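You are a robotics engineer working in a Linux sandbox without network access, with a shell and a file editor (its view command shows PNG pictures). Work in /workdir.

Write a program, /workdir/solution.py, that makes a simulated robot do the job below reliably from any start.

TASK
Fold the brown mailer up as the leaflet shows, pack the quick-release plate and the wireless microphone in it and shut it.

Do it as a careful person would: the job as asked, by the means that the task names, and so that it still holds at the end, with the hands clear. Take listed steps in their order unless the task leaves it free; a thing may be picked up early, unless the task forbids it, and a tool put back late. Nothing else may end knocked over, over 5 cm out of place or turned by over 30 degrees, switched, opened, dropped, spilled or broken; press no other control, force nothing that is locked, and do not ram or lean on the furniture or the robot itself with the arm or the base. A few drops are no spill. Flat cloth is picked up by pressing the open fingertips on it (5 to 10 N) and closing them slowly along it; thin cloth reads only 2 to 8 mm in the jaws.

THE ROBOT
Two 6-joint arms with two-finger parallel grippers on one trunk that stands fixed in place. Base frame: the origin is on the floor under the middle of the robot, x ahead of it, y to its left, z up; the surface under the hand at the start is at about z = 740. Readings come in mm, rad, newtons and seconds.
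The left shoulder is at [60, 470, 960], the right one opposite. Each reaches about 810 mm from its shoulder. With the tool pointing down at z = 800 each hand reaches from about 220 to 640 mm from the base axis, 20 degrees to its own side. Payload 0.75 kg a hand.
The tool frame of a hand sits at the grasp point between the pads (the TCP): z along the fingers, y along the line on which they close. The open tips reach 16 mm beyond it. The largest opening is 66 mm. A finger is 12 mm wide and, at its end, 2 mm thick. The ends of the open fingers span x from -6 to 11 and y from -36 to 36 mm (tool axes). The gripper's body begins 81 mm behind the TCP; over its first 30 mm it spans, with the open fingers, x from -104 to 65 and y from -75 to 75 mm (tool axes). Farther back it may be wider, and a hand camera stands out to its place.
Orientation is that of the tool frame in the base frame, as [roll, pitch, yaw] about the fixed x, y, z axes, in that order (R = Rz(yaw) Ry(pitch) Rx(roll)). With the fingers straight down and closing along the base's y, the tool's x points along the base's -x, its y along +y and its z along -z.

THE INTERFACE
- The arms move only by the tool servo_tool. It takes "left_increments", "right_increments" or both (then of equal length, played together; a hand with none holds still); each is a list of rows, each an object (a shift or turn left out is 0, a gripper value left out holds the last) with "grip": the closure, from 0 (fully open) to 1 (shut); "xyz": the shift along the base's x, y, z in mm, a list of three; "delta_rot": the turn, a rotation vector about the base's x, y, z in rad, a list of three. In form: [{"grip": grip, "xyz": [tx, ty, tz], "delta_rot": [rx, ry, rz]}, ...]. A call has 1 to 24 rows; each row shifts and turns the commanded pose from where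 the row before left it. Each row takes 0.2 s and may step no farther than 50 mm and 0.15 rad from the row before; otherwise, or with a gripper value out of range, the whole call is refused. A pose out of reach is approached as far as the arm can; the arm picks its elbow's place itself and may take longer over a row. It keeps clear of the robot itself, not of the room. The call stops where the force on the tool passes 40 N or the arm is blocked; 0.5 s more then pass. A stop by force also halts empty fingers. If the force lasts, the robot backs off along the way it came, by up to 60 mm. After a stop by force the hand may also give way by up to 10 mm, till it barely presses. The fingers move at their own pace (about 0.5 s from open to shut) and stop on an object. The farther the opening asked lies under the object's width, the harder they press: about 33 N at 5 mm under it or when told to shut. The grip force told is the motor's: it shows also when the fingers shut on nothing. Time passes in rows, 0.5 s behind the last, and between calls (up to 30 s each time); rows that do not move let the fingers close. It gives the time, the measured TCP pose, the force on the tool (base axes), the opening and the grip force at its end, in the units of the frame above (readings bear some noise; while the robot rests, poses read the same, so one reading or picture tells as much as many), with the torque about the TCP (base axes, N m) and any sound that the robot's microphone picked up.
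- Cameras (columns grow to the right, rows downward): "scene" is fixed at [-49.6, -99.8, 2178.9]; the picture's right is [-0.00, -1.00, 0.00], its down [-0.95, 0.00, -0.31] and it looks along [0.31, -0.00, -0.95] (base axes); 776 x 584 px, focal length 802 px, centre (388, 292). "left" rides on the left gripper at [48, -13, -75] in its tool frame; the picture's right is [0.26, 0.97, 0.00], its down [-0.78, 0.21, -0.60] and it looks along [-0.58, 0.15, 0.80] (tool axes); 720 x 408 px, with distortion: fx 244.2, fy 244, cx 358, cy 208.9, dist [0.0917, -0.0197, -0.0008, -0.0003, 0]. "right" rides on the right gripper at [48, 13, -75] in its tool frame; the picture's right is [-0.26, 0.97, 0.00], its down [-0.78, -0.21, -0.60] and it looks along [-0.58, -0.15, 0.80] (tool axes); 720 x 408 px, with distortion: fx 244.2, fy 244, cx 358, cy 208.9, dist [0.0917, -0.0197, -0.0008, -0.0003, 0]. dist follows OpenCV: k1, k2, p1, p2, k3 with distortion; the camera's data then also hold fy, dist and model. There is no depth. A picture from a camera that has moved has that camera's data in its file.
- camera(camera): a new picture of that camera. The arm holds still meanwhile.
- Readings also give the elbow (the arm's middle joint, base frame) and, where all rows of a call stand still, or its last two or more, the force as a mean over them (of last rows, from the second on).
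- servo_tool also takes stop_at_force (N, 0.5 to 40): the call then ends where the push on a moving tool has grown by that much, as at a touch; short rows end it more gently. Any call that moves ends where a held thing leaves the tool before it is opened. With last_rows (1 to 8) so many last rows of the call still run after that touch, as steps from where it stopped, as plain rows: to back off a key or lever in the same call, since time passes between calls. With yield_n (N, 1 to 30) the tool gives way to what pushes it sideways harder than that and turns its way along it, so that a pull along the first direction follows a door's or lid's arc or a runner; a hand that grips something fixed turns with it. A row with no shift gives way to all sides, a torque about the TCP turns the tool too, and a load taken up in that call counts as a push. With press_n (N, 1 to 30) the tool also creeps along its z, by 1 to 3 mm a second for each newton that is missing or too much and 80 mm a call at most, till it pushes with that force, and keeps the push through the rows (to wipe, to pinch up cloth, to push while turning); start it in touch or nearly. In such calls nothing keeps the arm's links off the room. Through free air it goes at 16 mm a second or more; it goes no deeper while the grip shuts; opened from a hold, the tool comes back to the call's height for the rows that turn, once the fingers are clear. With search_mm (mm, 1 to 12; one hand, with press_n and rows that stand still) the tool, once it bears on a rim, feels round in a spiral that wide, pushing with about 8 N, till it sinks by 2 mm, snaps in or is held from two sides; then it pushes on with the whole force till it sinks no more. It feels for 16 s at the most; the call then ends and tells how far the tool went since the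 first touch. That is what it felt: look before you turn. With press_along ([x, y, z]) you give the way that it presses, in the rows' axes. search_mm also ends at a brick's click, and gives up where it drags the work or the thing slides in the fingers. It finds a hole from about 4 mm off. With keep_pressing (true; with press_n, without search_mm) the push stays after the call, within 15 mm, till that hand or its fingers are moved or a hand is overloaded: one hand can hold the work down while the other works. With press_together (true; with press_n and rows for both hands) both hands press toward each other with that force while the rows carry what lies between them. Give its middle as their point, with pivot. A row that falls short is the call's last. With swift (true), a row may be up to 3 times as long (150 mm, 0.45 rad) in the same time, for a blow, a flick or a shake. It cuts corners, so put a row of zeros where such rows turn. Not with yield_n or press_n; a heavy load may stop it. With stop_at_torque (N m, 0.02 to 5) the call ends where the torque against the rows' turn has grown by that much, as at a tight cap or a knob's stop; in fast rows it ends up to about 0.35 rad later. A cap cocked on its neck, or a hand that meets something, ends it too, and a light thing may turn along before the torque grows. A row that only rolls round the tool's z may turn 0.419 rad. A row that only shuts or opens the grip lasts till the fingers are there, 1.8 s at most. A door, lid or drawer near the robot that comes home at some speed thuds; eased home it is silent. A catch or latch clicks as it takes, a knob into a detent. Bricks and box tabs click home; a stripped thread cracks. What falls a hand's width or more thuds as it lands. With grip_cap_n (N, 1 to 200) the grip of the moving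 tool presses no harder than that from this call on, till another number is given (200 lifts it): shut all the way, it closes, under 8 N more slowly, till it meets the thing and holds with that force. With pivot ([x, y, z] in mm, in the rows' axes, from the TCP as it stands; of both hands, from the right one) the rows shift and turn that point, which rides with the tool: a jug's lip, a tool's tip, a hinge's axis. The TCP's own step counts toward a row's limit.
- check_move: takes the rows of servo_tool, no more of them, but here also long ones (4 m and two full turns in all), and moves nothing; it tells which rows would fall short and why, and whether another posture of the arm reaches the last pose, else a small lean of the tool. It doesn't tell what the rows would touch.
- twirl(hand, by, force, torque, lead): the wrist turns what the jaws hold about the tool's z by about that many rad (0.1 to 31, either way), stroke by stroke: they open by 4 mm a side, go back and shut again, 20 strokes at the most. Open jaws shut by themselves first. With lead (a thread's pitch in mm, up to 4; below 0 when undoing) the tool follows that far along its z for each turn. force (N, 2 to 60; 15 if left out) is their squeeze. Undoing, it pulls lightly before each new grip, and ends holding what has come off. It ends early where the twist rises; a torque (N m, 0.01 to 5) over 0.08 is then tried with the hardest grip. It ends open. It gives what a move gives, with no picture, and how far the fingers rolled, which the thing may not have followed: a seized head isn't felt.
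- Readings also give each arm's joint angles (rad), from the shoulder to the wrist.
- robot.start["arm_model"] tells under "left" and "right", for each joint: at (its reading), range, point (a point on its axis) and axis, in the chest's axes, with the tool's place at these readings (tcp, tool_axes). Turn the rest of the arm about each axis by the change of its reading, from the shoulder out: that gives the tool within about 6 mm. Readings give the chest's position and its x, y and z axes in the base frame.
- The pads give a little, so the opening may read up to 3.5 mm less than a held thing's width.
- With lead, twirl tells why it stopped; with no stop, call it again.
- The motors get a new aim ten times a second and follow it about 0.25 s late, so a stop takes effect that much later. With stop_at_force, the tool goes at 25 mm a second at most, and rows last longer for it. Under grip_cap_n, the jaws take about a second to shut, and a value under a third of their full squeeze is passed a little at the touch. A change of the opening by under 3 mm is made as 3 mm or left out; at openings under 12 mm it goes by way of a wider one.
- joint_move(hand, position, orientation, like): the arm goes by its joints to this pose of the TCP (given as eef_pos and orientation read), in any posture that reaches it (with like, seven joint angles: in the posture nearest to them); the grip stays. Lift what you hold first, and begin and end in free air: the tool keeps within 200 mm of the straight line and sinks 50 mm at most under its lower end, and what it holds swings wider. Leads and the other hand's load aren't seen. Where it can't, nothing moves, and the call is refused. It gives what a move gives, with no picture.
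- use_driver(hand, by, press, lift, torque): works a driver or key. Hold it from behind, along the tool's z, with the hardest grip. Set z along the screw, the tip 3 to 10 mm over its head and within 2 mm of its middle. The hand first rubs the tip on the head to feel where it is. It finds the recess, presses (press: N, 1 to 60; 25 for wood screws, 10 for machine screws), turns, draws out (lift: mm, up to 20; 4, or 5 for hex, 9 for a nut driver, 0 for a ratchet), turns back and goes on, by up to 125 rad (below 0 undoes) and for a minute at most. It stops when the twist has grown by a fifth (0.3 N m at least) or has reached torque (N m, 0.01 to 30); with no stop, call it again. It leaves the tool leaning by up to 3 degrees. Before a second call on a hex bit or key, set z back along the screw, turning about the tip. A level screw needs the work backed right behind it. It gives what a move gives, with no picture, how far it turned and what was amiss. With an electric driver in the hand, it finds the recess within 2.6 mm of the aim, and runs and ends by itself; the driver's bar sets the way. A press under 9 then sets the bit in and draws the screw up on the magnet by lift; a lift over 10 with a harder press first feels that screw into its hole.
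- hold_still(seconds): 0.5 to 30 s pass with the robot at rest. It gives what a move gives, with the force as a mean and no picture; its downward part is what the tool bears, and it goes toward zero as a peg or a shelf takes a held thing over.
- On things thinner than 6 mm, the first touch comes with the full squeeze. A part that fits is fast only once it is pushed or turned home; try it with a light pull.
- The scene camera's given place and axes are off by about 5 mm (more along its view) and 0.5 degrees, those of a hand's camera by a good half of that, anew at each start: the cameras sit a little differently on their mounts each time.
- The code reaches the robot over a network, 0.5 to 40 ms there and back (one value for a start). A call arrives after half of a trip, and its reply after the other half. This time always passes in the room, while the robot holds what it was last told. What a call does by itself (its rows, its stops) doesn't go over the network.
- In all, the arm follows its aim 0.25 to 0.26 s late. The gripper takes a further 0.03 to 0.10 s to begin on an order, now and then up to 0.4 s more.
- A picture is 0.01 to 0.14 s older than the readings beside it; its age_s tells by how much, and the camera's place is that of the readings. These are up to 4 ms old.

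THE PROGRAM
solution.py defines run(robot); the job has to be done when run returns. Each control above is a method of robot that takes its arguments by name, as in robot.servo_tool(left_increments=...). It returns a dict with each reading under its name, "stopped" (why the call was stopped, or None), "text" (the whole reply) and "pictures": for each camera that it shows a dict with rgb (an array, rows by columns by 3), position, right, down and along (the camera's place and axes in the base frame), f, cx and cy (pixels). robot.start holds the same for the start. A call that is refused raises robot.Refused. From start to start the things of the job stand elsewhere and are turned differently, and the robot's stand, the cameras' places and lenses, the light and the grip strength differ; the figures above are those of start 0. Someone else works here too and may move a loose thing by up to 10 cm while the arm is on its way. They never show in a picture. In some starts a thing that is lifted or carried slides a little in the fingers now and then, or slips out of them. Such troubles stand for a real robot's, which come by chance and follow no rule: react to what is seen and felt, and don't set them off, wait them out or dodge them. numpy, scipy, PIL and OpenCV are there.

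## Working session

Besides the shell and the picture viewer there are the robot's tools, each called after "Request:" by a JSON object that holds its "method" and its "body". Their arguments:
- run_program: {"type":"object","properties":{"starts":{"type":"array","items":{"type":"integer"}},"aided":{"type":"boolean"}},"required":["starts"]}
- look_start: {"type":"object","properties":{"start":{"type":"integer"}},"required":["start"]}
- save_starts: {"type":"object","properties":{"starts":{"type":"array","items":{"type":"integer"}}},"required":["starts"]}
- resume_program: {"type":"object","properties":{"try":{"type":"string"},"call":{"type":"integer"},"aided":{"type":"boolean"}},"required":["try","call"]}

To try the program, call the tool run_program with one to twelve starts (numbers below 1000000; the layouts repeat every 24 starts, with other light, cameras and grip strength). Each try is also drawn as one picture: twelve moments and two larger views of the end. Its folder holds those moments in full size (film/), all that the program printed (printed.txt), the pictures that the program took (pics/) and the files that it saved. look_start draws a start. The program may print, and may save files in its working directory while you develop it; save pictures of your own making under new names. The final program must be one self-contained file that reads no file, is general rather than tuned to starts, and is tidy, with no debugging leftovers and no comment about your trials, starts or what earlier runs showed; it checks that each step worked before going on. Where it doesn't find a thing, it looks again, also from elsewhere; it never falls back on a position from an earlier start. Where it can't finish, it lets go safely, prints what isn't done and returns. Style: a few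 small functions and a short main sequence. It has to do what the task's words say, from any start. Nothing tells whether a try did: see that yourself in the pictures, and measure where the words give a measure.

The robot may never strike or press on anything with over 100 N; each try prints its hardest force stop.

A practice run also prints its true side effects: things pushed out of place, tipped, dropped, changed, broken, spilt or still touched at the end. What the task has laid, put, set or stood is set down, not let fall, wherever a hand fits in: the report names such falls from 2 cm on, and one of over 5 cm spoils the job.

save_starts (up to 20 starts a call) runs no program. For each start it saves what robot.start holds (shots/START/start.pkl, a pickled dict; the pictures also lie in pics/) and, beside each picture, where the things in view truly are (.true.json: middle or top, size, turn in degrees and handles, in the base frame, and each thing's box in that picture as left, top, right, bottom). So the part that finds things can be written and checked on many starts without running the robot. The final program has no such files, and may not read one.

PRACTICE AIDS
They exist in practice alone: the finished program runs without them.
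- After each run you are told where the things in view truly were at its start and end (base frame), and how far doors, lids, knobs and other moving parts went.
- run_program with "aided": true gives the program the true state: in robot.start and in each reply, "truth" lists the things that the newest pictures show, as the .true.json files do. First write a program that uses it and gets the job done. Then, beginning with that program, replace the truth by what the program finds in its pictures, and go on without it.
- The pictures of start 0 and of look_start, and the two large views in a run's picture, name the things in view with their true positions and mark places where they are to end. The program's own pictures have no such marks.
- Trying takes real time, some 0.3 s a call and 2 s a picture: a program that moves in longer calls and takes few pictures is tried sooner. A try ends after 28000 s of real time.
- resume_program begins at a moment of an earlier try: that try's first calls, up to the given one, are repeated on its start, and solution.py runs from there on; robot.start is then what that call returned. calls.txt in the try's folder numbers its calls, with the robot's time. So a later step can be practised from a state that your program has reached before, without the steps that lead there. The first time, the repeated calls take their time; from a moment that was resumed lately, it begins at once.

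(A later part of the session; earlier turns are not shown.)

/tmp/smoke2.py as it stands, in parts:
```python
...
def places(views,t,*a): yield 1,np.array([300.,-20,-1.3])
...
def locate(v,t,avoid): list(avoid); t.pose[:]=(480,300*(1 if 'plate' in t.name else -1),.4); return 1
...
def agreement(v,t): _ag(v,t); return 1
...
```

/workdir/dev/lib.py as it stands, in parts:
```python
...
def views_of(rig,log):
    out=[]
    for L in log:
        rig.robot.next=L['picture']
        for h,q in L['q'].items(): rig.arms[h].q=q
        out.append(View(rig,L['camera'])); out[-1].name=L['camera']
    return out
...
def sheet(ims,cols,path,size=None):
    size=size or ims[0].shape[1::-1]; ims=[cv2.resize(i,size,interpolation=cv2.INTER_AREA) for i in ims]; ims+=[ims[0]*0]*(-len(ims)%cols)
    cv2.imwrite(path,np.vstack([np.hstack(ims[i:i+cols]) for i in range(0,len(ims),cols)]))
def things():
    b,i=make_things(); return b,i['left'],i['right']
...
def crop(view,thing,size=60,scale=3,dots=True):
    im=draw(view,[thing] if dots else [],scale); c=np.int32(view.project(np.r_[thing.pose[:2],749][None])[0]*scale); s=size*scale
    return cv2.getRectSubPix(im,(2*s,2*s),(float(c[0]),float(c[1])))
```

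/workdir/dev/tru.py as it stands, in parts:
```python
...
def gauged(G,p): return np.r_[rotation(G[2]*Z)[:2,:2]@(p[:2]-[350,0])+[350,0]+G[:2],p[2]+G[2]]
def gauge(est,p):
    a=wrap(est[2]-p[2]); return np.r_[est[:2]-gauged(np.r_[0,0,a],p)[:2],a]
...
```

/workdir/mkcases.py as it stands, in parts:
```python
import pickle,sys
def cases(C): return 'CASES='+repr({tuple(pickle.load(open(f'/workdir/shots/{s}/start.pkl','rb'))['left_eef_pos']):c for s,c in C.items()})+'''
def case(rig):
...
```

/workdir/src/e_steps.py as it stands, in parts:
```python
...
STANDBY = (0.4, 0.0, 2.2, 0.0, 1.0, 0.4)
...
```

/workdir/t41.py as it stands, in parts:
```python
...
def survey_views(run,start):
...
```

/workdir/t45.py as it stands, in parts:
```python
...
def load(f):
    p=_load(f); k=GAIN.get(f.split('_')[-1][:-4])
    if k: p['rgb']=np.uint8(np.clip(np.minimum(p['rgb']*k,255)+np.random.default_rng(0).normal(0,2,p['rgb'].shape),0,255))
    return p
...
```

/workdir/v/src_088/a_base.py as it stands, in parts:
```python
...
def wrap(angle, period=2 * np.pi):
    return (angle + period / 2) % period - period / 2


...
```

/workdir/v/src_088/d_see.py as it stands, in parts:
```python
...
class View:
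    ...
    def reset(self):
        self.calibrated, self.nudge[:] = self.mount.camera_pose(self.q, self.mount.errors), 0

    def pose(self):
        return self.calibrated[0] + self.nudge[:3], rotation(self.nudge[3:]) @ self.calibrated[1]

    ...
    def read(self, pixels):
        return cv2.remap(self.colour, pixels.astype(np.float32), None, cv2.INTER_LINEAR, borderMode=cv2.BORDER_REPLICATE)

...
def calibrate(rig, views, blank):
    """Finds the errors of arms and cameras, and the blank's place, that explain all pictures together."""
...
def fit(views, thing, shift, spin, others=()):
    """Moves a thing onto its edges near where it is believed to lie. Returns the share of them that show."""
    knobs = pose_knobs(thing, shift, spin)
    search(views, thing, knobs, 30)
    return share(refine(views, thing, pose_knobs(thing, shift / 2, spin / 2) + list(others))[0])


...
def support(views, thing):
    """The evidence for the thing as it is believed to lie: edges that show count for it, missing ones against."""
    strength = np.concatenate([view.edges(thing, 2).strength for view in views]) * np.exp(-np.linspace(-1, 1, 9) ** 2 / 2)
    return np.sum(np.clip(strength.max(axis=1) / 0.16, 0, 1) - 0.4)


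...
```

```bash
cd /workdir; ls -t t4*.py t3*.py | head -5; for f in $(grep -l "locate" t3*.py t4*.py); do echo "== $f"; cat $f; done | head -150; cat smoke.py | head -40; nproc; ls /tmp/*.pkl 2>/dev/null | head; head -50 runs/094_start619/calls.txt
```

```text
t45.py
t44.py
t43.py
t42.py
t41.py
== t41.py
exec(open('/workdir/dev/lib.py').read())
exec(open('/workdir/src/e_steps.py').read())
def survey_views(run,start):
    rig=Rig(Fake(start)); d='/workdir/runs/'+run
    files=[f for f in sorted(glob.glob(d+'/pics/*.png'),key=lambda f:int(f.split('/')[-1].split('_')[0])) if '/000_' not in f]
    log=[]; S=np.array(STANDBY)
    for k,f in enumerate(files[:13]):
        c=f.split('_')[-1][:-4]; q={h:S for h in HANDS}
        if c in HANDS: q[c]=np.array(SURVEY[k%6])
        log.append(dict(camera=c,q=q,picture=cam.load(f)))
    return rig,views_of(rig,log),files
if __name__=='__main__':
    start=pickle.load(open('shots/225/start.pkl','rb'))
    rig,V,files=survey_views('087_start225',start); box,plate,mic=things()
    _,box.pose[:]=next(places(V,box,12,1)); print(box.pose)
    sizes=np.repeat([15,.05],3)
    ims=[]
    for v in V:
        knobs=[(v.nudge,k,s) for k,s in enumerate(sizes)]
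        sup,inf=refine([v],box,knobs,search([v],box,knobs)); print(v.name,'%.0f/%d'%(sup.sum(),len(sup)),v.nudge*[1,1,1,57,57,57])
        if v.name=='left': ims.append(draw(v,[box]))
        v.reset()
    sheet(ims,2,'/tmp/s.png',(648,367))
    ok=calibrate(rig,V,box); print([v.name for v in ok],box.pose)
    for h in HANDS: print(h,rig.arms[h].errors/Arm.sizes)
    locate(V,plate,[]); print(plate.pose)
== t43.py
src=open('/workdir/t42.py').read(); exec(src[:src.index("if __name__")]); src=open('/workdir/t41.py').read(); exec(src[src.index('def survey_views'):src.index("if __name__")])
start=pickle.load(open('shots/225/start.pkl','rb'))
for b in (None,(1,238,252,0),(1,238,252,1),(.7,238,252,1),(1,243,253,1)):
    OPT['boost']=b
    rig,V,files=survey_views('087_start225',start); box,plate,mic=things()
    _,box.pose[:]=next(places(V,box,12,1)); ok=calibrate(rig,V,box); G=gauge(box.pose,np.array([364,-14,np.radians(-54)]))
    locate(V,plate,[]); e=perr(plate.pose,gauged(G,np.array([484,354,np.radians(-145)])),np.pi)
    P=views_of(rig,[dict(camera='left',q={'left':rig.arms['left'].inverse(np.array([480,350,830.]),UPRIGHT,np.array(SURVEY[2]))[0],'right':np.array(STANDBY)},picture=cam.load(f)) for f in files[13:16]]) if 0 else None
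    print(b,[v.name[0] for v in ok],'plate err',e,flush=True)
== t45.py
"""track / confirm / locate regression. argv: variants runs"""
src=open('/workdir/t42.py').read(); exec(src[:src.index("if __name__")])
_load=cam.load; GAIN={}
def load(f):
    p=_load(f); k=GAIN.get(f.split('_')[-1][:-4])
    if k: p['rgb']=np.uint8(np.clip(np.minimum(p['rgb']*k,255)+np.random.default_rng(0).normal(0,2,p['rgb'].shape),0,255))
    return p
cam.load=load
for name in sys.argv[2:]:
    R=Run(name); h=HANDS[int(name.split('start')[1])%2]
    a=np.array([_load(R.files[v['pic']-1])['rgb'][::4,::4] for v in R.of('cal')[0]['views'] if v['camera']==h]).astype(float)
    for mean,boost in eval(sys.argv[1]):
        OPT['boost']=boost; GAIN.clear()
        if mean: ks=np.arange(1,2.6,.02); GAIN[h]=ks[np.argmin([abs((np.clip(a*x,0,255).min(-1)>245).mean()-mean) for x in ks])]
        E=[];bad=[]; last={}
        for k,r in enumerate(R.rec):
            if r['kind']=='track': last.setdefault(r['views'][0]['pic'],k)
        for k in last.values():
            r=R.rec[k]; rig,V,box,p,F=R.load(r); sh=track(V,box,*r['args'])
            if p is None: continue
            e=np.linalg.norm((box.pose-p)[:2]); f=max([abs(box.folds[n]-F[n]) for n in r['args'][0] if n in F],default=0); E.append((e,f,sh))
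            if f>6: bad.append('%s:%.0f'%(r['step'],f))
        E=np.array(E); s='track n%d pos %.1f/%.1f fold %.1f/%.1f share %.2f/%.2f'%(len(E),E[:,0].mean(),E[:,0].max(),E[:,1].mean(),E[:,1].max(),E[:,2].mean(),E[:,2].min())
        for r in R.of('peer','pack'):
            rig,V,it,p,F=R.load(r); d=8 if r['kind']=='peer' else 5; fit(V,it,d,d/80); s+=' %s%.2f'%(it.name[4],agreement(V[-1],it))+('(%.0f)'%np.linalg.norm((it.pose-p)[:2]) if p is not None else '')
        print(name[4:],h[0],mean,'B' if boost else '-',s,*bad,flush=True)
"""Runs solution.py as built on a fake robot that follows commands; vision is stubbed below the hook's wrappers. argv: snag rate"""
import pickle,sys,os,json,numpy as np
src=open('/workdir/solution.py').read(); os.makedirs('/tmp/smoke',exist_ok=True); start=pickle.load(open('/workdir/shots/13/start.pkl','rb')); os.chdir('/tmp/smoke')
RATE=float(sys.argv[1]) if len(sys.argv)>1 else 0; rnd=np.random.default_rng(int(sys.argv[2]) if len(sys.argv)>2 else 0)
stub='''
def places(views,t,*a): yield 1,np.array([300.,-20,-1.3])
def sightings(views,blank,doubt): return [(v,*v.pose(),np.eye(6)) for v in views]
def locate(v,t,avoid): list(avoid); t.pose[:]=(480,300*(1 if 'plate' in t.name else -1),.4); return 1
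def search(v,t,k,*a): return np.zeros(len(k))
def refine(v,t,k,*a): return np.ones(100),0
def scan(*a): pass
_ag=agreement
def agreement(v,t): _ag(v,t); return 1
'''
k=src.index('# ---------------------------------------------------------------- looking about'); G={}; exec(src[:k]+stub+src[k:],G); R=G['Rotation']
class Robot:
    class Refused(Exception): pass
    def __init__(s):
        s.start=start; s.t=0; s.n=0; s.arms={h:G['Arm'](h,start) for h in G['HANDS']}; s.P={h:list(G['read_pose'](start,h)) for h in s.arms}; s.g=dict.fromkeys(s.arms,66.)
    def reply(s,stop=None):
        s.n+=1; s.t+=1; r=dict(stopped=stop,text='',time=s.t,heard='click, click' if s.n%7==0 else None)
        for h,a in s.arms.items():
            a.q=a.inverse(*s.P[h],a.q)[0]; p,M=a.forward(a.q+G['SAG']*a.loads(a.q))[:2]
            r.update({h+'_eef_pos':p.tolist(),h+'_orientation':R.from_matrix(M).as_euler('xyz').tolist(),h+'_joint angles':np.insert(a.q,2,0).tolist(),h+'_finger_force':30,h+'_width':45 if abs(s.g[h]-33)<.1 else max(s.g[h],8)})
        return r
    def joint_move(s,**k):
        json.dumps(k); h=k['hand']; s.P[h]=[np.array(k['position']),R.from_euler('xyz',k['orientation']).as_matrix()]; s.arms[h].q=np.delete(k['like'],2); return s.reply()
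    def servo_tool(s,**k):
        json.dumps(k); L={len(v) for m,v in k.items() if 'incr' in m}; assert len(L)==1 and 0<min(L)<25,L; assert set(k)<={'left_increments','right_increments','grip_cap_n'}
        for h in s.arms:
            for row in k.get(h+'_increments',[]):
                assert np.linalg.norm(row['xyz'])<=50 and np.linalg.norm(row['delta_rot'])<=.15
                s.P[h]=[s.P[h][0]+row['xyz'],R.from_rotvec(row['delta_rot']).as_matrix()@s.P[h][1]]; s.g[h]=66*(1-row['grip']); s.arms[h].q=s.arms[h].inverse(*s.P[h],s.arms[h].q)[0]
        return s.reply(rnd.choice(['force','stopped in row 1 (right hand): the held thing left the tool']) if rnd.random()<RATE else None)
    def camera(s,camera):
        p=dict(start['pictures'][camera])
        if camera in s.arms: a=s.arms[camera]; x,M=s.P[camera]; C=M@a.lens[1]; p.update(position=x+M@a.lens[0],right=C[:,0],down=C[:,1],along=C[:,2])
        return dict(pictures={camera:p},truth=[])
if os.path.exists('log.txt') and 'class Spy' not in src: os.remove('log.txt')
r=Robot(); G['run'](r); print('calls',r.n); os.system("grep -v '^    \\.' log.txt 2>/dev/null | grep -v 'look\\|touch\\|^#' | cut -c1-150 | tail -12")
2
/tmp/f_067_start0.pkl
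/tmp/f_067_start14.pkl
/tmp/f_067_start6.pkl
/tmp/f_067_start9.pkl
/tmp/f_068_start53.pkl
/tmp/f_071_start48.pkl
/tmp/f_071_start50.pkl
/tmp/f_071_start54.pkl
/tmp/f_071_start59.pkl
/tmp/f_072_start49.pkl
1 2.4 s servo_tool
2 4.1 s joint_move
3 4.1 s camera
4 5.7 s joint_move
5 5.7 s camera
6 7.0 s joint_move
7 7.0 s camera
8 8.8 s joint_move
9 8.8 s camera
10 10.4 s joint_move
11 10.4 s camera
12 11.9 s joint_move
13 11.9 s camera
14 13.8 s joint_move
15 15.4 s joint_move
16 15.4 s camera
17 17.1 s joint_move
18 17.1 s camera
19 18.4 s joint_move
20 18.4 s camera
21 20.1 s joint_move
22 20.2 s camera
23 21.7 s joint_move
24 21.7 s camera
25 23.2 s joint_move
26 23.2 s camera
27 25.1 s joint_move
28 25.1 s camera
29 42.5 s joint_move
30 43.8 s servo_tool
31 44.5 s servo_tool
32 44.5 s camera
33 45.7 s servo_tool
34 45.7 s camera
35 46.9 s servo_tool
36 46.9 s camera
37 48.3 s servo_tool
38 50.0 s servo_tool
39 51.3 s servo_tool
40 53.3 s servo_tool
41 55.6 s servo_tool
42 58.4 s servo_tool
43 59.7 s servo_tool
44 62.0 s joint_move
45 62.9 s servo_tool
46 63.7 s servo_tool
47 63.7 s camera
48 65.0 s servo_tool
49 65.0 s camera
50 66.2 s servo_tool
```

```bash
cd /workdir; python3 -c "
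from PIL import Image
import glob
for s in (617,619):
    fs=[f'runs/094_start{s}/pics/{n}.png' for n in ('018_right','021_right','023_right','025_right','027_right','030_right')]
    fs+=sorted(glob.glob(f'runs/094_start{s}/pics/0[5-6]*_right.png'))[:3]
    S=Image.new('RGB',(720*3,408*3))
    for k,f in enumerate(fs): S.paste(Image.open(f),(720*(k%3),408*(k//3)))
    S.resize((1620,918)).save(f'/tmp/m{s}.png')
"
```

```text
(no output)
```

View /tmp/m617.png

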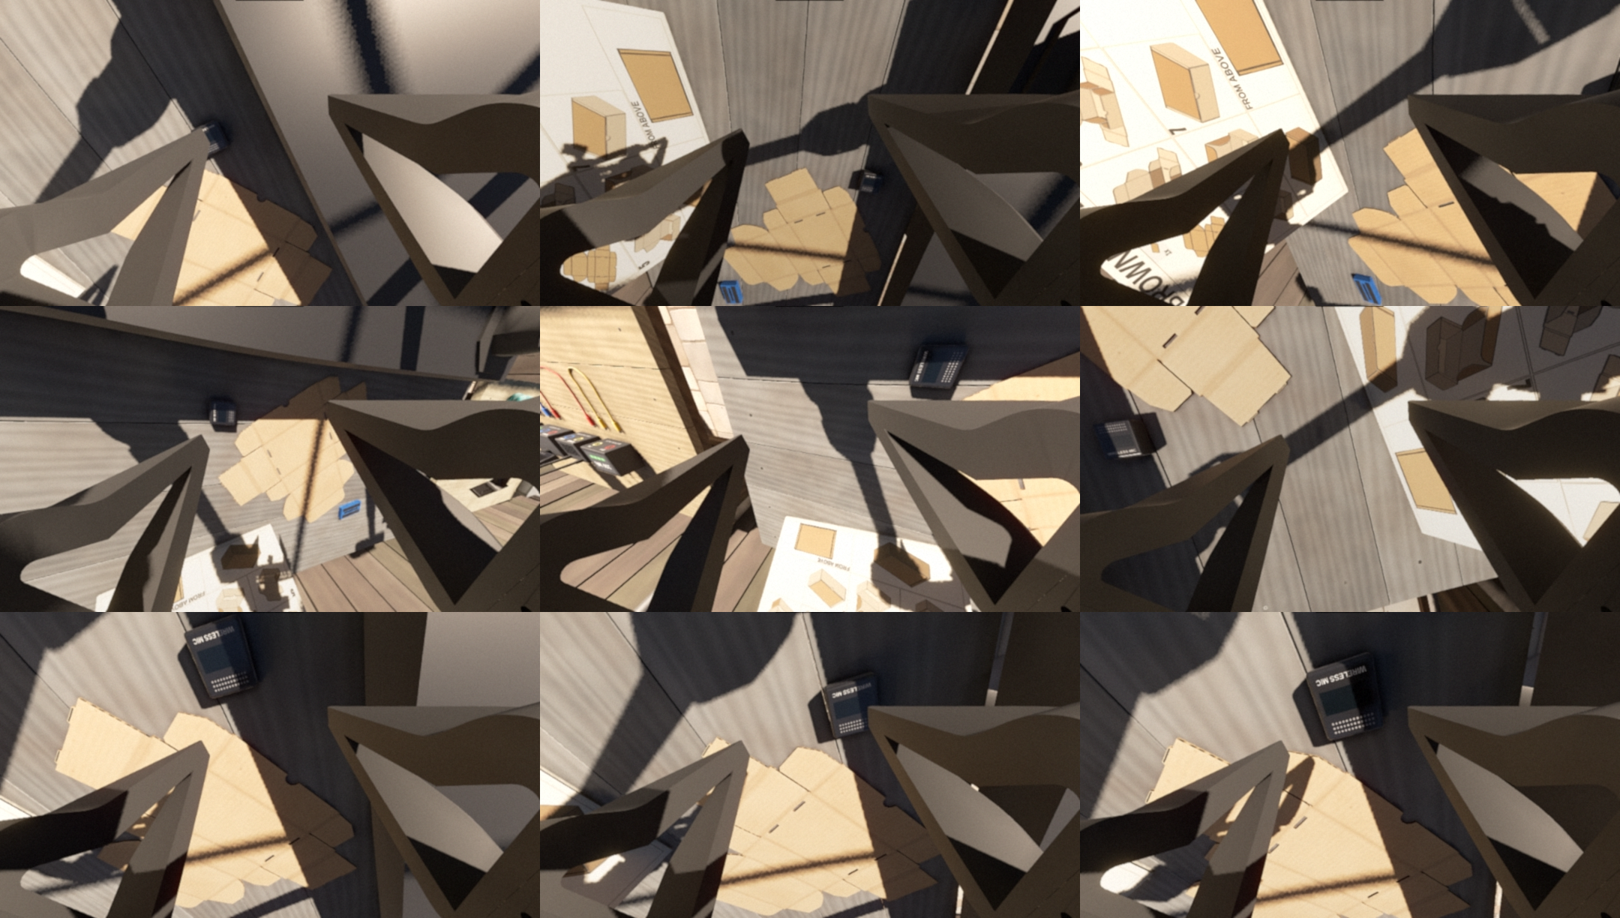

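View /tmp/m619.png

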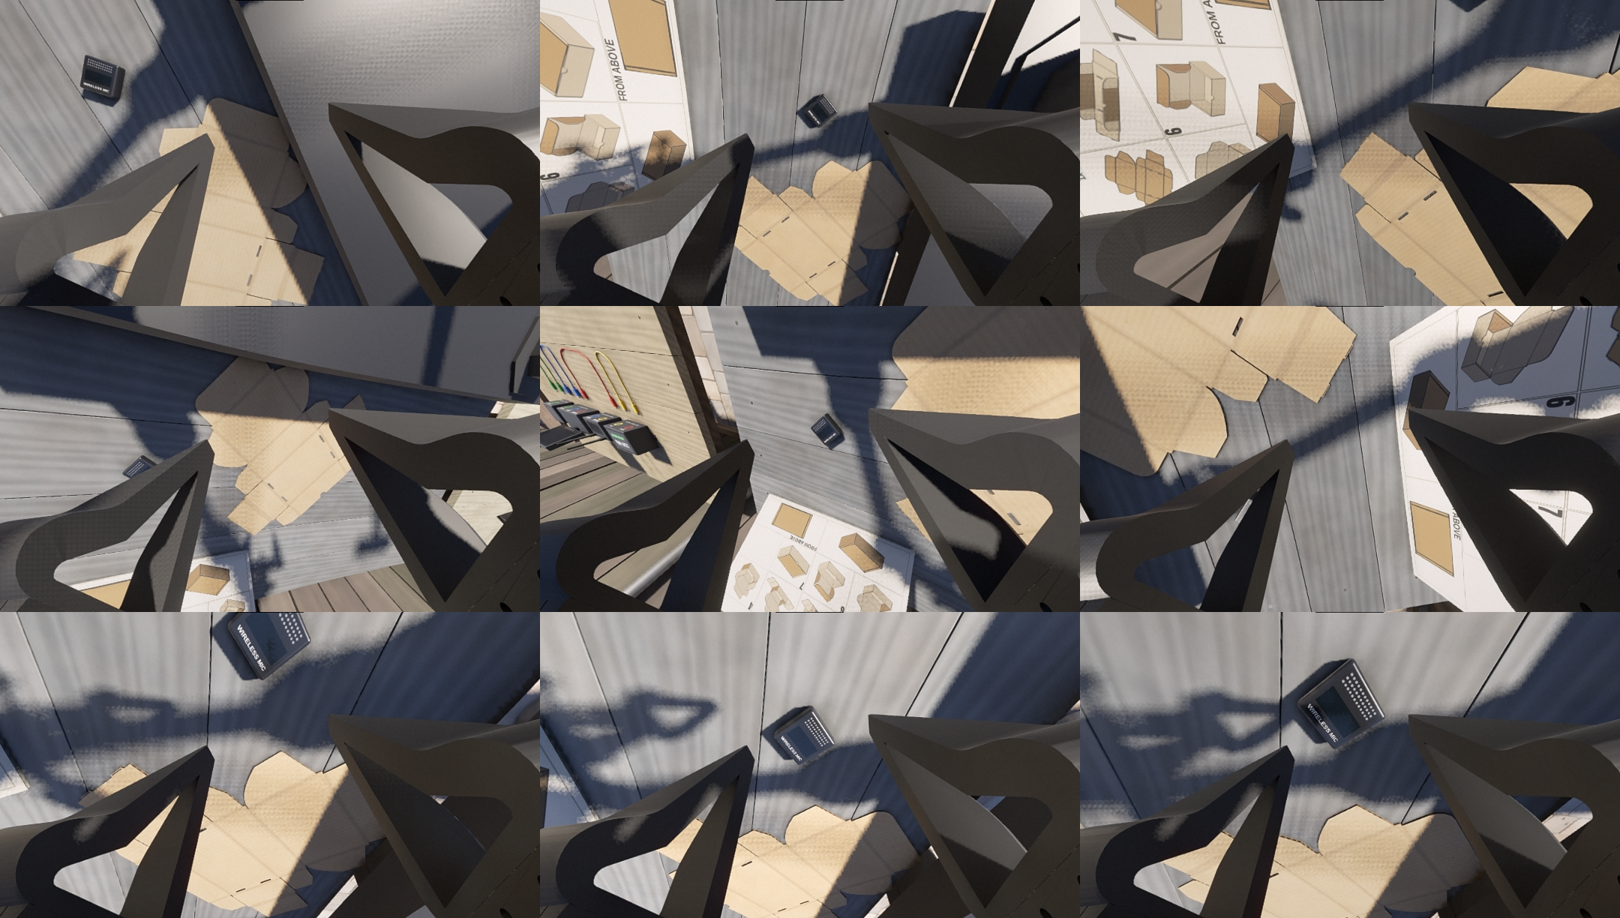

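```bash
cd /workdir; export OMP_NUM_THREADS=1 OPENBLAS_NUM_THREADS=1; cat dev/lib.py; grep -n "def wrap" -A3 src/*.py; grep -n "def over" -A5 src/*.py; ls shots | tr '\n' ' '; cat runs/094_start619/pics/056_right.json; ls runs/094_start619/pics/*.png | sed 's/.*\///' | tr '\n' ' '; echo; ls runs/094_start617/pics/*.png | sed 's/.*\///' | tr '\n' ' '
```

```text
import pickle,sys,time,glob,os
exec(''.join(open(f).read() for f in sorted(glob.glob('/workdir/src/[a-d]_*.py'))))
np.set_printoptions(suppress=True,precision=1,linewidth=170)
sys.path.insert(0,'/workdir/dev'); from flat import blankpose
class Fake:
    def __init__(s,start): s.start=start
    def camera(s,camera): return dict(pictures={camera:s.next})
def views_of(rig,log):
    out=[]
    for L in log:
        rig.robot.next=L['picture']
        for h,q in L['q'].items(): rig.arms[h].q=q
        out.append(View(rig,L['camera'])); out[-1].name=L['camera']
    return out
def draw(view,things,scale=1):
    im=cv2.resize(view.picture['rgb'][...,::-1],None,fx=scale,fy=scale,interpolation=cv2.INTER_CUBIC)
    for t in things:
        e=view.edges(t,2)
        for p,s in zip(e.pixels,e.strength.max(1) if len(e.pixels) else []): cv2.circle(im,tuple(np.int32(((p+.5)*scale-.5)*16).tolist()),16,(0,200,0) if s>.08 else (0,0,255),-1,shift=4)
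    return im
def sheet(ims,cols,path,size=None):
    size=size or ims[0].shape[1::-1]; ims=[cv2.resize(i,size,interpolation=cv2.INTER_AREA) for i in ims]; ims+=[ims[0]*0]*(-len(ims)%cols)
    cv2.imwrite(path,np.vstack([np.hstack(ims[i:i+cols]) for i in range(0,len(ims),cols)]))
def things():
    b,i=make_things(); return b,i['left'],i['right']
exec(open('/workdir/dev/tru.py').read()); import cam
class Run:
    def __init__(s,name):
        s.name=name; s.dir=d='/workdir/runs/'+name; s.rec=pickle.load(open(d+'/rec.pkl','rb')); s.start=pickle.load(open(d+'/start.pkl','rb')); s.files=[f for f in sorted(glob.glob(d+'/pics/*.png'),key=lambda f:int(f.split('/')[-1].split('_')[0])) if '/000_' not in f]
    def load(s,r):
        """rig, views, thing (as before the fit), true pose in the gauge, true folds"""
        if isinstance(r,int): r=s.rec[r]
        rig=Rig(Fake(s.start)); rig.post.errors=r['post'].copy(); rig.certainty=r['certainty']
        for h,a in rig.arms.items(): a.errors=r['errors'][h].copy(); a.rise=r['rise'][h]
        V=views_of(rig,[dict(v,picture=cam.load(s.files[v['pic']-1])) for v in r['views']]); th=[t for t in things() if t.name==r['name']][0]; th.pose[:]=r['pose']; th.folds.update(r['folds']); T=r['T']
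        if 'mailer' in th.name: p=true_pose(T)
        else: t=T.get(th.name[4:].replace('micro','wireless micro')); p=t and np.r_[t['centre'][:2],np.radians(t['yaw'])]
        return rig,V,th,None if p is None else gauged(r['G'],p),true_folds(T)
    def of(s,*kinds): return [r for r in s.rec if r['kind'] in kinds]
def crop(view,thing,size=60,scale=3,dots=True):
    im=draw(view,[thing] if dots else [],scale); c=np.int32(view.project(np.r_[thing.pose[:2],749][None])[0]*scale); s=size*scale
    return cv2.getRectSubPix(im,(2*s,2*s),(float(c[0]),float(c[1])))
src/a_base.py:47:def wrap(angle, period=2 * np.pi):
src/a_base.py-48-    return (angle + period / 2) % period - period / 2
src/a_base.py-49-
src/a_base.py-50-
src/e_steps.py:466:def over(z, lean, gap, u=0):
src/e_steps.py-467-    """A grasp across an item's width, with the hand's camera toward its v."""
src/e_steps.py-468-    return Aim((u, -4, z), leaning(*lean) @ turn(Z, 180), gap)
src/e_steps.py-469-
src/e_steps.py-470-
src/e_steps.py-471-def parking_spot(hand):
0 1 10 11 12 13 135 14 15 154 16 17 18 184 186 19 194 195 196 197 198 199 2 20 200 21 22 225 23 3 301 302 303 304 305 306 307 308 309 310 311 312 313 314 315 316 317 318 319 320 4 5 6 7 8 9 91 {"position": [400.9, -402.7, 938.8], "right": [-0.9804, -0.1932, -0.0392], "down": [-0.1818, 0.8095, 0.5582], "along": [-0.0761, 0.5544, -0.8288], "f": 244.2, "cx": 358.0, "cy": 208.9, "fy": 244.0, "dist": [0.0917, -0.0197, -0.0008, -0.0003, 0], "model": "radial", "age_s": 0.065}000_left.png 000_right.png 000_scene.png 003_left.png 006_left.png 008_left.png 010_left.png 012_left.png 015_left.png 018_right.png 021_right.png 023_right.png 025_right.png 027_right.png 030_right.png 032_scene.png 037_left.png 039_left.png 041_left.png 056_right.png 058_right.png 060_right.png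 065_left.png 067_left.png 069_left.png 072_left.png 074_left.png 076_left.png 080_right.png 082_right.png 084_right.png 086_right.png 089_right.png 091_right.png 093_scene.png 098_right.png 100_right.png 102_right.png 107_left.png 109_left.png 112_left.png 114_left.png 116_left.png 118_left.png 122_right.png 124_right.png 126_right.png 129_right.png 131_right.png 133_right.png 135_scene.png 147_left.png 150_left.png 152_left.png 154_left.png 156_left.png 158_left.png 162_right.png 164_right.png 166_right.png 168_right.png 170_right.png 172_right.png 175_scene.png 186_left.png 188_left.png 190_left.png 193_left.png 195_left.png 197_left.png 200_right.png 202_right.png 204_right.png 206_right.png 209_right.png 211_right.png 213_scene.png 224_left.png 226_left.png 228_left.png 230_left.png 232_left.png 234_left.png 237_right.png 239_right.png 241_right.png 244_right.png 246_right.png 248_right.png 250_scene.png 259_left.png 261_left.png 263_left.png 265_left.png 267_left.png 269_left.png 273_right.png 275_right.png 277_right.png 279_right.png 281_right.png 283_right.png 285_scene.png 298_left.png 301_left.png 303_left.png 305_left.png 307_left.png 309_left.png 312_right.png 314_right.png 316_right.png 318_right.png 320_right.png 322_right.png 325_scene.png 339_left.png 341_left.png 343_left.png 345_left.png 347_left.png 350_left.png 353_right.png 355_right.png 357_right.png 359_right.png 361_right.png 363_right.png 365_scene.png 
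000_left.png 000_right.png 000_scene.png 003_left.png 006_left.png 008_left.png 010_left.png 012_left.png 015_left.png 018_right.png 021_right.png 023_right.png 025_right.png 027_right.png 030_right.png 032_scene.png 037_left.png 039_left.png 042_left.png 056_right.png 058_right.png 060_right.png 065_left.png 067_left.png 070_left.png 072_left.png 074_left.png 076_left.png 080_right.png 082_right.png 084_right.png 087_right.png 089_right.png 091_right.png 093_scene.png 098_right.png 100_right.png 102_right.png 107_left.png 109_left.png 112_left.png 114_left.png 116_left.png 118_left.png 122_right.png 124_right.png 126_right.png 128_right.png 131_right.png 133_right.png 135_scene.png 144_left.png 146_left.png 149_left.png 151_left.png 153_left.png 155_left.png 158_right.png 161_right.png 163_right.png 165_right.png 167_right.png 169_right.png 171_scene.png 182_left.png 184_left.png 186_left.png 189_left.png 191_left.png 193_left.png 196_right.png 198_right.png 200_right.png 202_right.png 205_right.png 207_right.png 209_scene.png 224_left.png 226_left.png 228_left.png 230_left.png 233_left.png 235_left.png 238_right.png 240_right.png 242_right.png 244_right.png 246_right.png 248_right.png 250_scene.png 254_right.png 256_right.png 258_right.png 263_left.png 265_left.png 267_left.png 269_left.png 271_left.png 273_left.png 276_right.png 278_right.png 280_right.png 283_right.png 285_right.png 287_right.png 289_scene.png 299_left.png 301_left.png 303_left.png 305_left.png 307_left.png 310_left.png 313_right.png 315_right.png 317_right.png 319_right.png 321_right.png 323_right.png 325_scene.png 335_left.png 337_left.png 339_left.png 341_left.png 343_left.png 345_left.png 348_right.png 350_right.png 352_right.png 355_right.png 357_right.png 359_right.png 361_scene.png 
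```

Request:
{"method": "save_starts", "body": {"starts": [612,613,614,615,616,617,618,619,620,621,622,623]}}

```text
shots/612: start.pkl, pics/000_scene.true.json, pics/000_right.true.json, pics/000_left.true.json
shots/613: start.pkl, pics/000_scene.true.json, pics/000_right.true.json, pics/000_left.true.json
shots/614: start.pkl, pics/000_scene.true.json, pics/000_right.true.json, pics/000_left.true.json
shots/615: start.pkl, pics/000_scene.true.json, pics/000_right.true.json, pics/000_left.true.json
shots/616: start.pkl, pics/000_scene.true.json, pics/000_right.true.json, pics/000_left.true.json
shots/617: start.pkl, pics/000_scene.true.json, pics/000_right.true.json, pics/000_left.true.json
shots/618: start.pkl, pics/000_scene.true.json, pics/000_right.true.json, pics/000_left.true.json
shots/619: start.pkl, pics/000_scene.true.json, pics/000_right.true.json, pics/000_left.true.json
shots/620: start.pkl, pics/000_scene.true.json, pics/000_right.true.json, pics/000_left.true.json
shots/621: start.pkl, pics/000_scene.true.json, pics/000_right.true.json, pics/000_left.true.json
shots/622: start.pkl, pics/000_scene.true.json, pics/000_right.true.json, pics/000_left.true.json
shots/623: start.pkl, pics/000_scene.true.json, pics/000_right.true.json, pics/000_left.true.json
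```

```bash
cd /workdir; export OMP_NUM_THREADS=1 OPENBLAS_NUM_THREADS=1; cat > t46.py <<'E'
"""Cache calibrated survey and close-up views of unaided runs. argv: starts"""
src=open('/workdir/t41.py').read(); exec(src[:src.index("if __name__")])
import json
TRUE={612:(286,16,-82,340,-258,23),613:(287,-17,-85,451,-298,132),614:(396,-49,56,299,-385,-87),615:(337,22,162,481,-379,-29),616:(349,15,-63,546,-235,-74),617:(365,-16,-59,284,-228,-3),618:(362,-87,-71,568,-228,86),619:(411,-49,138,406,-409,137),620:(373,-49,161,484,-358,75),621:(321,-18,-61,286,-317,-12),622:(367,-24,-161,400,-438,-165),623:(345,-53,-77,495,-396,46)}
def prep(s):
    start=pickle.load(open(f'shots/{s}/start.pkl','rb'))
    rig,V,files=survey_views(f'094_start{s}',start); box,plate,mic=things(); t=TRUE[s]
    path=f'/tmp/cal{s}.pkl'
    if os.path.exists(path):
        E,box.pose[:]=pickle.load(open(path,'rb'))
        for m,e in zip([*rig.arms.values(),rig.post],E): m.errors=e
        for v in V: v.reset()
    else:
        box.pose[:]=t[0],t[1],np.radians(t[2]); calibrate(rig,V,box); pickle.dump(([m.errors for m in [*rig.arms.values(),rig.post]],box.pose),open(path,'wb'))
    G=gauge(box.pose,np.r_[t[:2],np.radians(t[2])]); true=gauged(G,np.r_[t[3:5],np.radians(t[5])])
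    cams=''.join(f.split('_')[-1][0] for f in files); import re
    P=[]
    for m in re.finditer('(?<!r)rrr(?=l)',cams):
        P.append(views_of(rig,[dict(camera='right',q={'right':np.array([.5,.2,1.2,0,1.2,0.]),'left':np.array(STANDBY)},picture=cam.load(f)) for f in files[m.start():m.end()]]))
    return rig,V,P,mic,true
if __name__=='__main__':
  for s in map(int,sys.argv[1:]):
    rig,V,P,mic,true=prep(s); D=[1,1,57.3]
    C=list(places(V,mic,6,3)); print(s,'true',true*D,[('%.3f'%a,b*D) for a,b in C])
    locate(V,mic,[]); print('  located',mic.pose*D); loc=mic.pose.copy(); ims=[]
    for name,p in (('loc',loc),('locflip',loc+np.pi*Z),('true',true),('trueflip',true+np.pi*Z)):
        mic.pose[:]=p; f=fit(P[0],mic,8,.1); print('  ',name,mic.pose*D,'fit %.2f'%f,'agree',['%.2f'%agreement(v,mic) for v in P[0]],'support %.1f'%support(P[0],mic),flush=True); ims.append(crop(P[0][-1],mic,70,3))
    sheet(ims,4,f'/tmp/c{s}.png')
E
(python3 t46.py 617 616 & python3 t46.py 619 613; wait) 2>&1; python3 -c "
import cv2,numpy as np
cv2.imwrite('/tmp/c.png',np.vstack([cv2.imread(f'/tmp/c{s}.png') for s in (617,619,616,613)]))"
```

```text
617 true [ 287.7 -226.5   -2.8] [('0.549', array([ 292.5, -227.5,  -10. ])), ('0.180', array([617.5, 210. , 120. ])), ('0.176', array([ 627.5, -190. , -110. ]))]
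  located [ 293.  -225.8   -2.7]
   loc [ 286.7 -225.9   -5.8] fit 0.12 agree ['0.75', '0.79', '0.73'] support 34.1
619 true [ 397.2 -408.2  136.6] [('0.214', array([ 400. , -407.5, -180. ])), ('0.190', array([462.5, 315. ,  40. ])), ('0.144', array([655. , 612.5, -70. ]))]
  located [ 403.9 -407.  -207.5]
   loc [ 404.2 -411.1 -221.2] fit 0.26 agree ['0.67', '0.92', '0.76'] support 41.2
   locflip [ 299.1 -225.3  175.7] fit 0.14 agree ['0.47', '0.47', '0.57'] support 18.0
   locflip [ 405.8 -408.4  -30.8] fit 0.17 agree ['0.76', '0.82', '0.73'] support 44.7
   true [ 400.3 -407.6  137.8] fit 0.30 agree ['0.84', '0.88', '0.92'] support 59.9
   true [ 287.2 -225.8   -3.7] fit 0.14 agree ['0.75', '0.77', '0.69'] support 33.1
   trueflip [ 402.1 -405.9  318.3] fit 0.29 agree ['0.92', '0.90', '0.88'] support 61.0
   trueflip [ 286.  -229.7  177.8] fit 0.23 agree ['0.71', '0.79', '0.73'] support 36.7
613 true [ 462.6 -299.9  132.2] [('0.542', array([ 460., -300.,  140.])), ('0.169', array([525. , 197.5,  90. ])), ('0.146', array([540. , 247.5, 130. ]))]
  located [ 465.  -303.3  133.2]
   loc [ 461.9 -301.7  132.6] fit 0.21 agree ['0.94', '0.92', '0.06'] support 18.4
   locflip [ 463.5 -300.4  311.8] fit 0.13 agree ['0.94', '0.90', '0.08'] support 22.2
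   true [ 462.5 -302.2  132.3] fit 0.21 agree ['0.94', '0.93', '0.04'] support 17.6
   trueflip [ 465.7 -302.5  312.2] fit 0.14 agree ['0.94', '0.93', '0.06'] support 27.3
616 true [ 547.2 -236.6  -74.6] [('0.524', array([ 542.5, -240. ,  100. ])), ('0.191', array([625., 300.,  70.])), ('0.177', array([ 545. ,  307.5, -120. ]))]
  located [ 550.1 -236.5  104.9]
   loc [ 551.9 -242.4  104.2] fit 0.21 agree ['0.66', '0.80', '0.61'] support 37.4
   locflip [ 549.8 -242.8  285.3] fit 0.24 agree ['0.76', '0.92', '0.65'] support 45.3
   true [ 547.8 -235.8  -74.3] fit 0.23 agree ['0.94', '0.67', '0.94'] support 55.0
   trueflip [ 548.  -235.8  105.6] fit 0.20 agree ['0.94', '0.55', '0.82'] support 44.5
```

View /tmp/c.png

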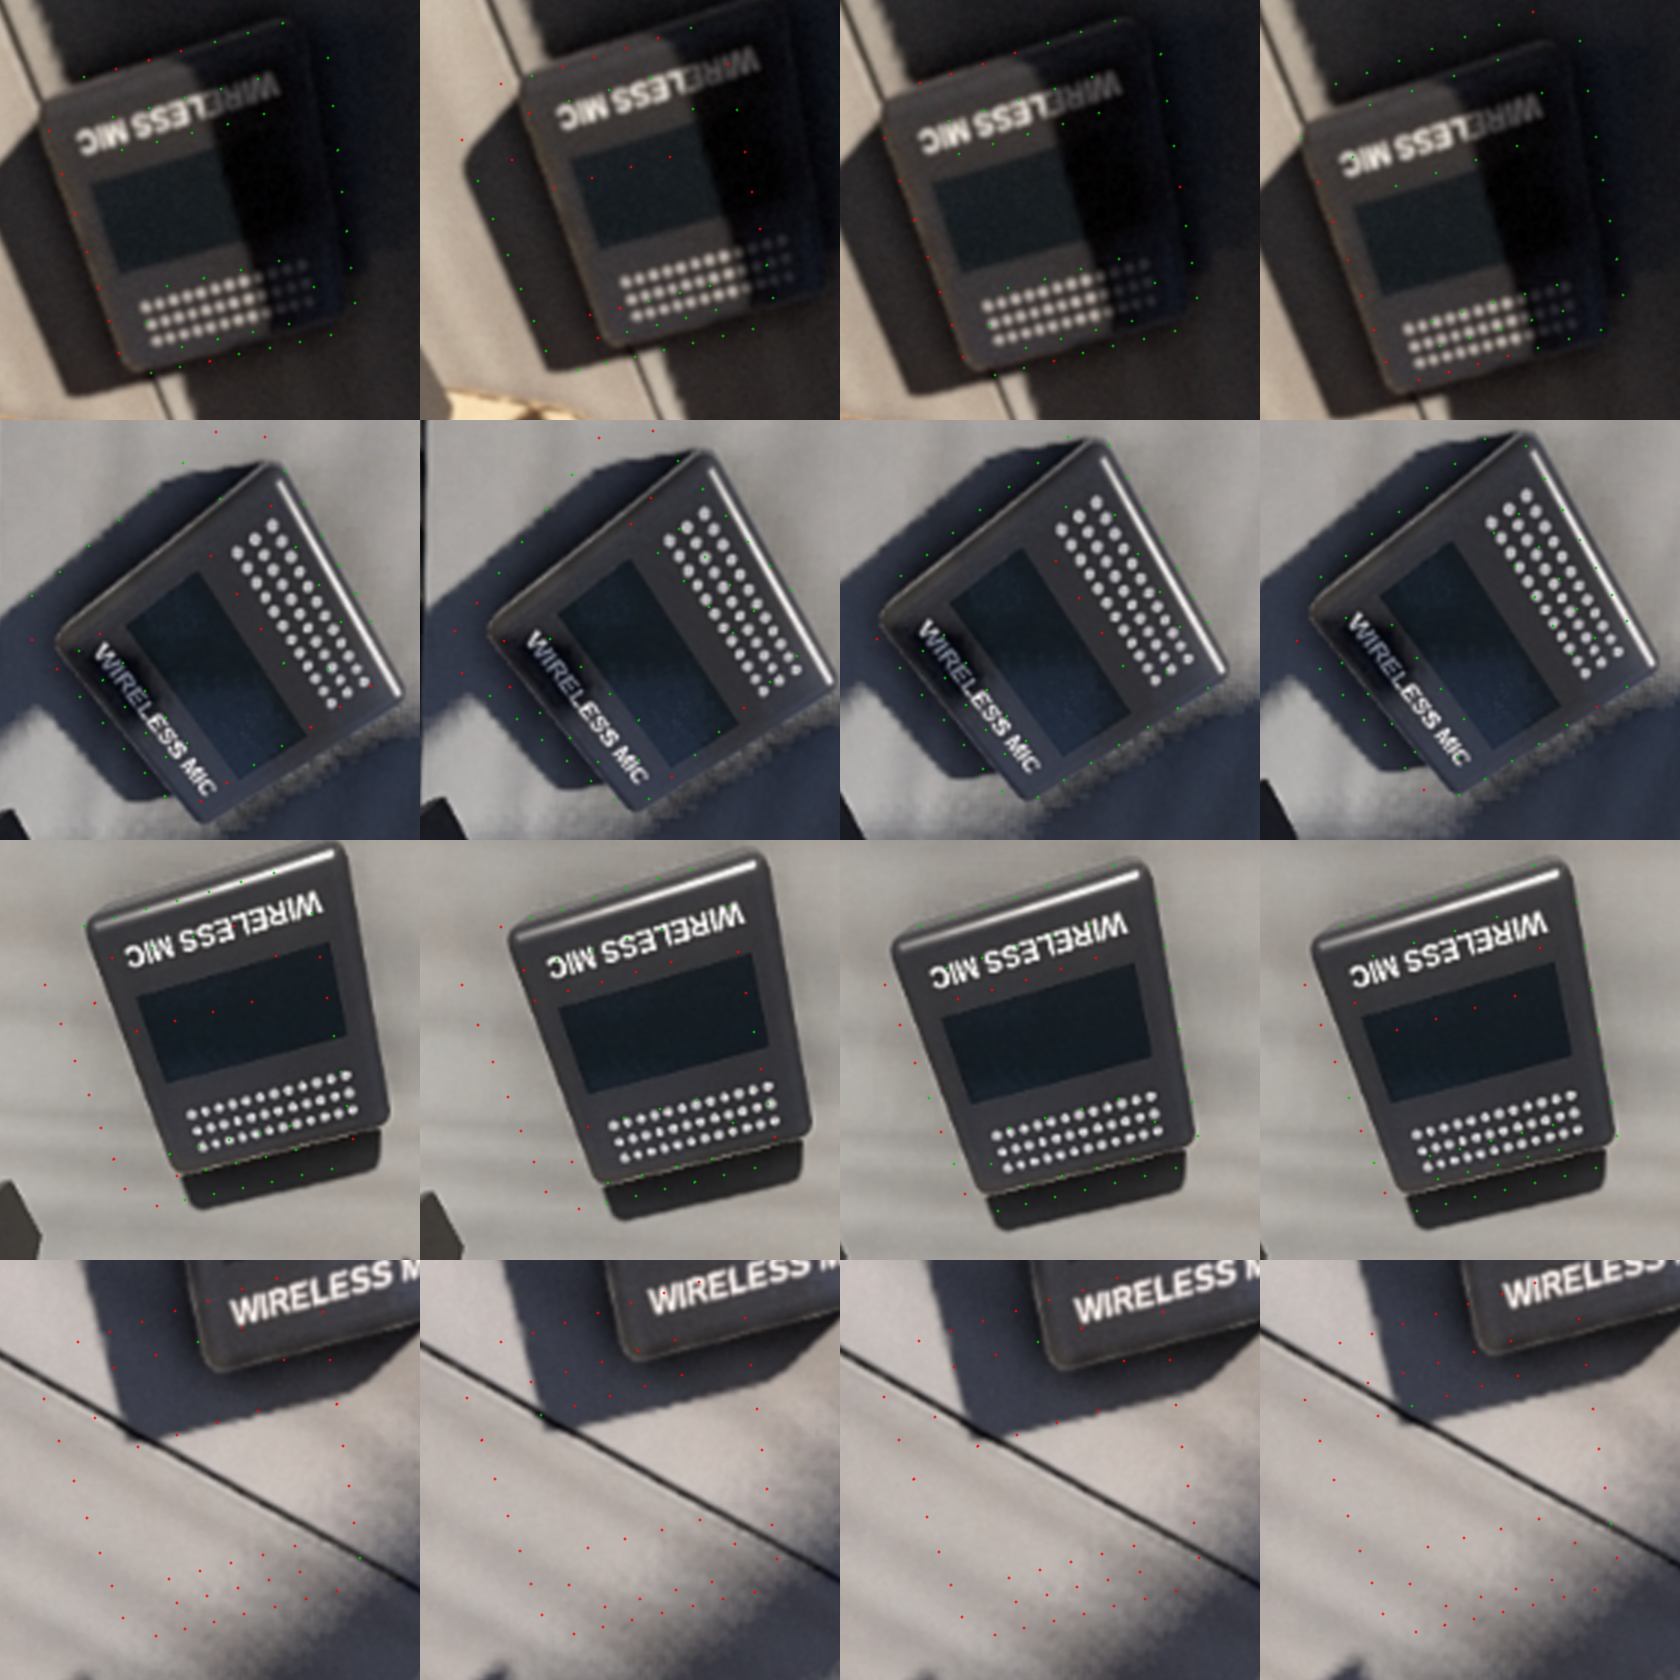

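```bash
cd /workdir; export OMP_NUM_THREADS=1 OPENBLAS_NUM_THREADS=1; cat > t47.py <<'E'
src=open('/workdir/t46.py').read(); exec(src[:src.index("if __name__=='__main__':\n  for")])
def best_fit(views,item,doubt,turns,with_places=False):
    starts=[item.pose+t*Z for t in turns]
    if with_places: starts+=[p for _,p in places(views,item,3,1)]
    out=[]
    for item.pose[:] in starts:
        fit(views,item,doubt,doubt/80); out.append((support(views,item),*item.pose))
    item.pose[:]=max(out)[1:]
def err(p,t): return '%4.1f/%3.0f'%(np.linalg.norm((p-t)[:2]),np.degrees(wrap(p[2]-t[2],np.pi)))
for s in map(int,sys.argv[1:]):
    rig,V,P,mic,true=prep(s); rnd=np.random.default_rng(s)
    for k,PV in enumerate(P[:2] if s in (617,619,616) else P[:1]):
        t0=time.time(); sc,pp=next(places(PV,mic,3,1)); tp=time.time()-t0
        print(s,k,'places',err(pp,true),'%.2f %.1fs'%(sc,tp),end=' | ')
        for dy in (np.pi,.75):
            st=true+np.r_[5*rnd.normal(size=2),dy]
            mic.pose[:]=st; fit(PV,mic,8,.1); print('old',err(mic.pose,true),'%.2f'%agreement(PV[-1],mic),end=' ')
            mic.pose[:]=st; t0=time.time(); best_fit(PV,mic,8,np.arange(16)*np.pi/8); print('new',err(mic.pose,true),'%.2f %.1fs'%(agreement(PV[-1],mic),time.time()-t0),end=' | ')
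        mic.pose[:]=pp; fit(PV,mic,3,.05); print('pl+fit',err(mic.pose,true),'%.2f'%agreement(PV[-1],mic),flush=True)
E
(timeout 100 python3 t47.py 617 616 612 614 615 618 > /tmp/o1 & timeout 100 python3 t47.py 619 620 621 622 623 > /tmp/o2; wait) 2>&1; cat /tmp/o1 /tmp/o2; grep -n "def enter" -A32 src/b_arm.py; grep -n "def rest\b" -A16 src/b_arm.py
```

```text
617 0 places  7.4/  3 0.39 2.4s | old  7.1/ -0 0.57 new  2.1/  3 0.73 0.7s | old 12.2/ 39 0.61 new  0.9/ -1 0.71 0.7s | pl+fit 12.1/  4 0.67
617 1 places  7.4/  3 0.39 2.3s | old  7.2/ -1 0.63 new  2.9/  4 0.75 0.7s | old 10.9/ 45 0.43 new  4.4/-90 0.65 0.7s | pl+fit 11.8/  4 0.63
616 0 places  3.4/ -5 0.39 2.2s | old  7.4/ -2 0.61 new  3.6/ -4 0.84 0.7s | old  9.0/ 44 0.51 new  1.0/ -0 0.94 0.7s | pl+fit  1.1/ -0 0.94
616 1 places  3.4/ -5 0.46 2.2s | old  4.4/ -0 0.69 new  1.8/ -0 0.78 0.7s | old  8.7/ 53 0.52 new  1.6/ -0 0.78 0.7s | pl+fit  1.9/ -0 0.78
612 0 places 34.9/ 77 0.24 2.3s | old  4.9/ -0 0.86 new  1.1/ -0 0.90 0.7s | old  6.9/ 43 0.61 new  1.9/ -1 0.92 0.7s | pl+fit 35.5/ 83 0.42
614 0 places  3.9/ -3 0.27 2.3s | old  1.9/  1 0.94 new  1.9/  1 0.94 0.7s | old  2.6/ 33 0.67 new  1.8/  1 0.92 0.8s | pl+fit  2.0/  1 0.94
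615 0 places  5.9/ -1 0.47 2.4s | old  3.9/  0 0.76 new  3.4/  3 0.94 0.7s | old  9.7/ 53 0.49 new  3.1/  1 0.90 0.7s | pl+fit  3.1/ -0 0.88
618 0 places  7.9/  4 0.44 2.2s | old  6.6/  0 0.94 new  6.6/  0 0.94 0.7s | old 11.9/ 47 0.39 new  6.1/  3 0.86 0.7s | pl+fit  6.6/  1 0.94
619 0 places  6.3/  3 0.20 2.4s | old  5.4/  2 0.88 new  5.4/  2 0.88 0.7s | old  8.0/ 36 0.69 new  7.4/-12 0.76 0.7s | pl+fit  5.4/  2 0.88
619 1 places 13.5/  3 0.21 2.3s | old  6.7/  1 0.92 new  6.7/  1 0.92 0.7s | old 11.1/ 41 0.56 new  6.0/  4 0.90 0.7s | pl+fit  6.7/  2 0.92
620 0 places  4.9/ -5 0.41 2.3s | old  5.1/ -0 0.86 new  5.1/ -0 0.86 0.7s | old 11.2/ 39 0.49 new  5.0/ -0 0.86 0.7s | pl+fit  5.0/ -0 0.86
621 0 places  1.5/  3 0.35 2.3s | old  8.9/ -2 0.76 new  8.6/ -1 0.76 0.7s | old 11.9/ 45 0.55 new  8.5/ -0 0.76 0.7s | pl+fit  8.7/ -0 0.76
622 0 places  1.2/  4 0.25 2.3s | old  3.8/ -1 0.84 new  3.7/ -1 0.86 0.7s | old  8.2/ 55 0.61 new  3.7/ -1 0.86 0.7s | pl+fit  3.8/ -1 0.86
623 0 places  5.2/ -6 0.34 2.3s | old  3.6/  0 0.92 new  3.6/  0 0.92 0.7s | old  3.2/ 35 0.55 new  3.3/  1 0.90 0.7s | pl+fit  3.4/ -0 0.92
234:    def enter(self, paths):
235-        """Brings hands from standby to the first poses of their paths."""
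236-        for hand, path in paths.items():
237-            self.swing(hand, self.arms[hand].posture([standby(hand, path[0])] + path))
238-        self.working.update(paths)
239-        self.move({hand: path[:1] for hand, path in paths.items()}, step=40)
240-
241-    def rest(self, hands=HANDS):
242-        ends = {hand: standby(hand, self.arms[hand].goal) for hand in HANDS if hand in hands}
243-        self.move({hand: [end, end._replace(gap=JAWS)] for hand, end in ends.items()}, step=40)
244-        self.working -= set(ends)
245-
246-    def withdraw(self):
247-        """Lets go and draws the working hands back to standby, in several goes if they are caught."""
248-        for _, hand in product(range(3), HANDS):
249-            if hand in self.working:
250-                place, axes = self.arms[hand].goal[:2]
251-                loose = Pose(place, axes, min(JAWS, self.width(hand) + 20))
252-                with suppress(Snag):
253-                    self.move({hand: [loose, loose, loose._replace(place=place - 60 * axes[:, 2] + 40 * Z)]}, step=16, cap=200)
254-                    self.rest(hand)
255-
256-    def pinch(self, paths):
257-        """Shuts the jaws at the given poses and makes sure that card is between them."""
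258-        self.move({hand: 3 * path for hand, path in paths.items()}, squeeze=10)
259-        if min(map(self.width, paths)) < 0.8:
260-            raise Snag("the jaws have missed the card")
261-
262-    def touch(self, paths):
263-        """Feels for what lies at the ends of the paths, and corrects the arms' heights by it."""
264-        self.move({hand: path[:-1] for hand, path in paths.items()})
265-        for _ in range(3):
266-            self.move({hand: [path[-1]._replace(place=path[-1].place - 3 * Z)] for hand, path in paths.items()}, step=8)
241:    def rest(self, hands=HANDS):
242-        ends = {hand: standby(hand, self.arms[hand].goal) for hand in HANDS if hand in hands}
243-        self.move({hand: [end, end._replace(gap=JAWS)] for hand, end in ends.items()}, step=40)
244-        self.working -= set(ends)
245-
246-    def withdraw(self):
247-        """Lets go and draws the working hands back to standby, in several goes if they are caught."""
248-        for _, hand in product(range(3), HANDS):
249-            if hand in self.working:
250-                place, axes = self.arms[hand].goal[:2]
251-                loose = Pose(place, axes, min(JAWS, self.width(hand) + 20))
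252-                with suppress(Snag):
253-                    self.move({hand: [loose, loose, loose._replace(place=place - 60 * axes[:, 2] + 40 * Z)]}, step=16, cap=200)
254-                    self.rest(hand)
255-
256-    def pinch(self, paths):
257-        """Shuts the jaws at the given poses and makes sure that card is between them."""
```

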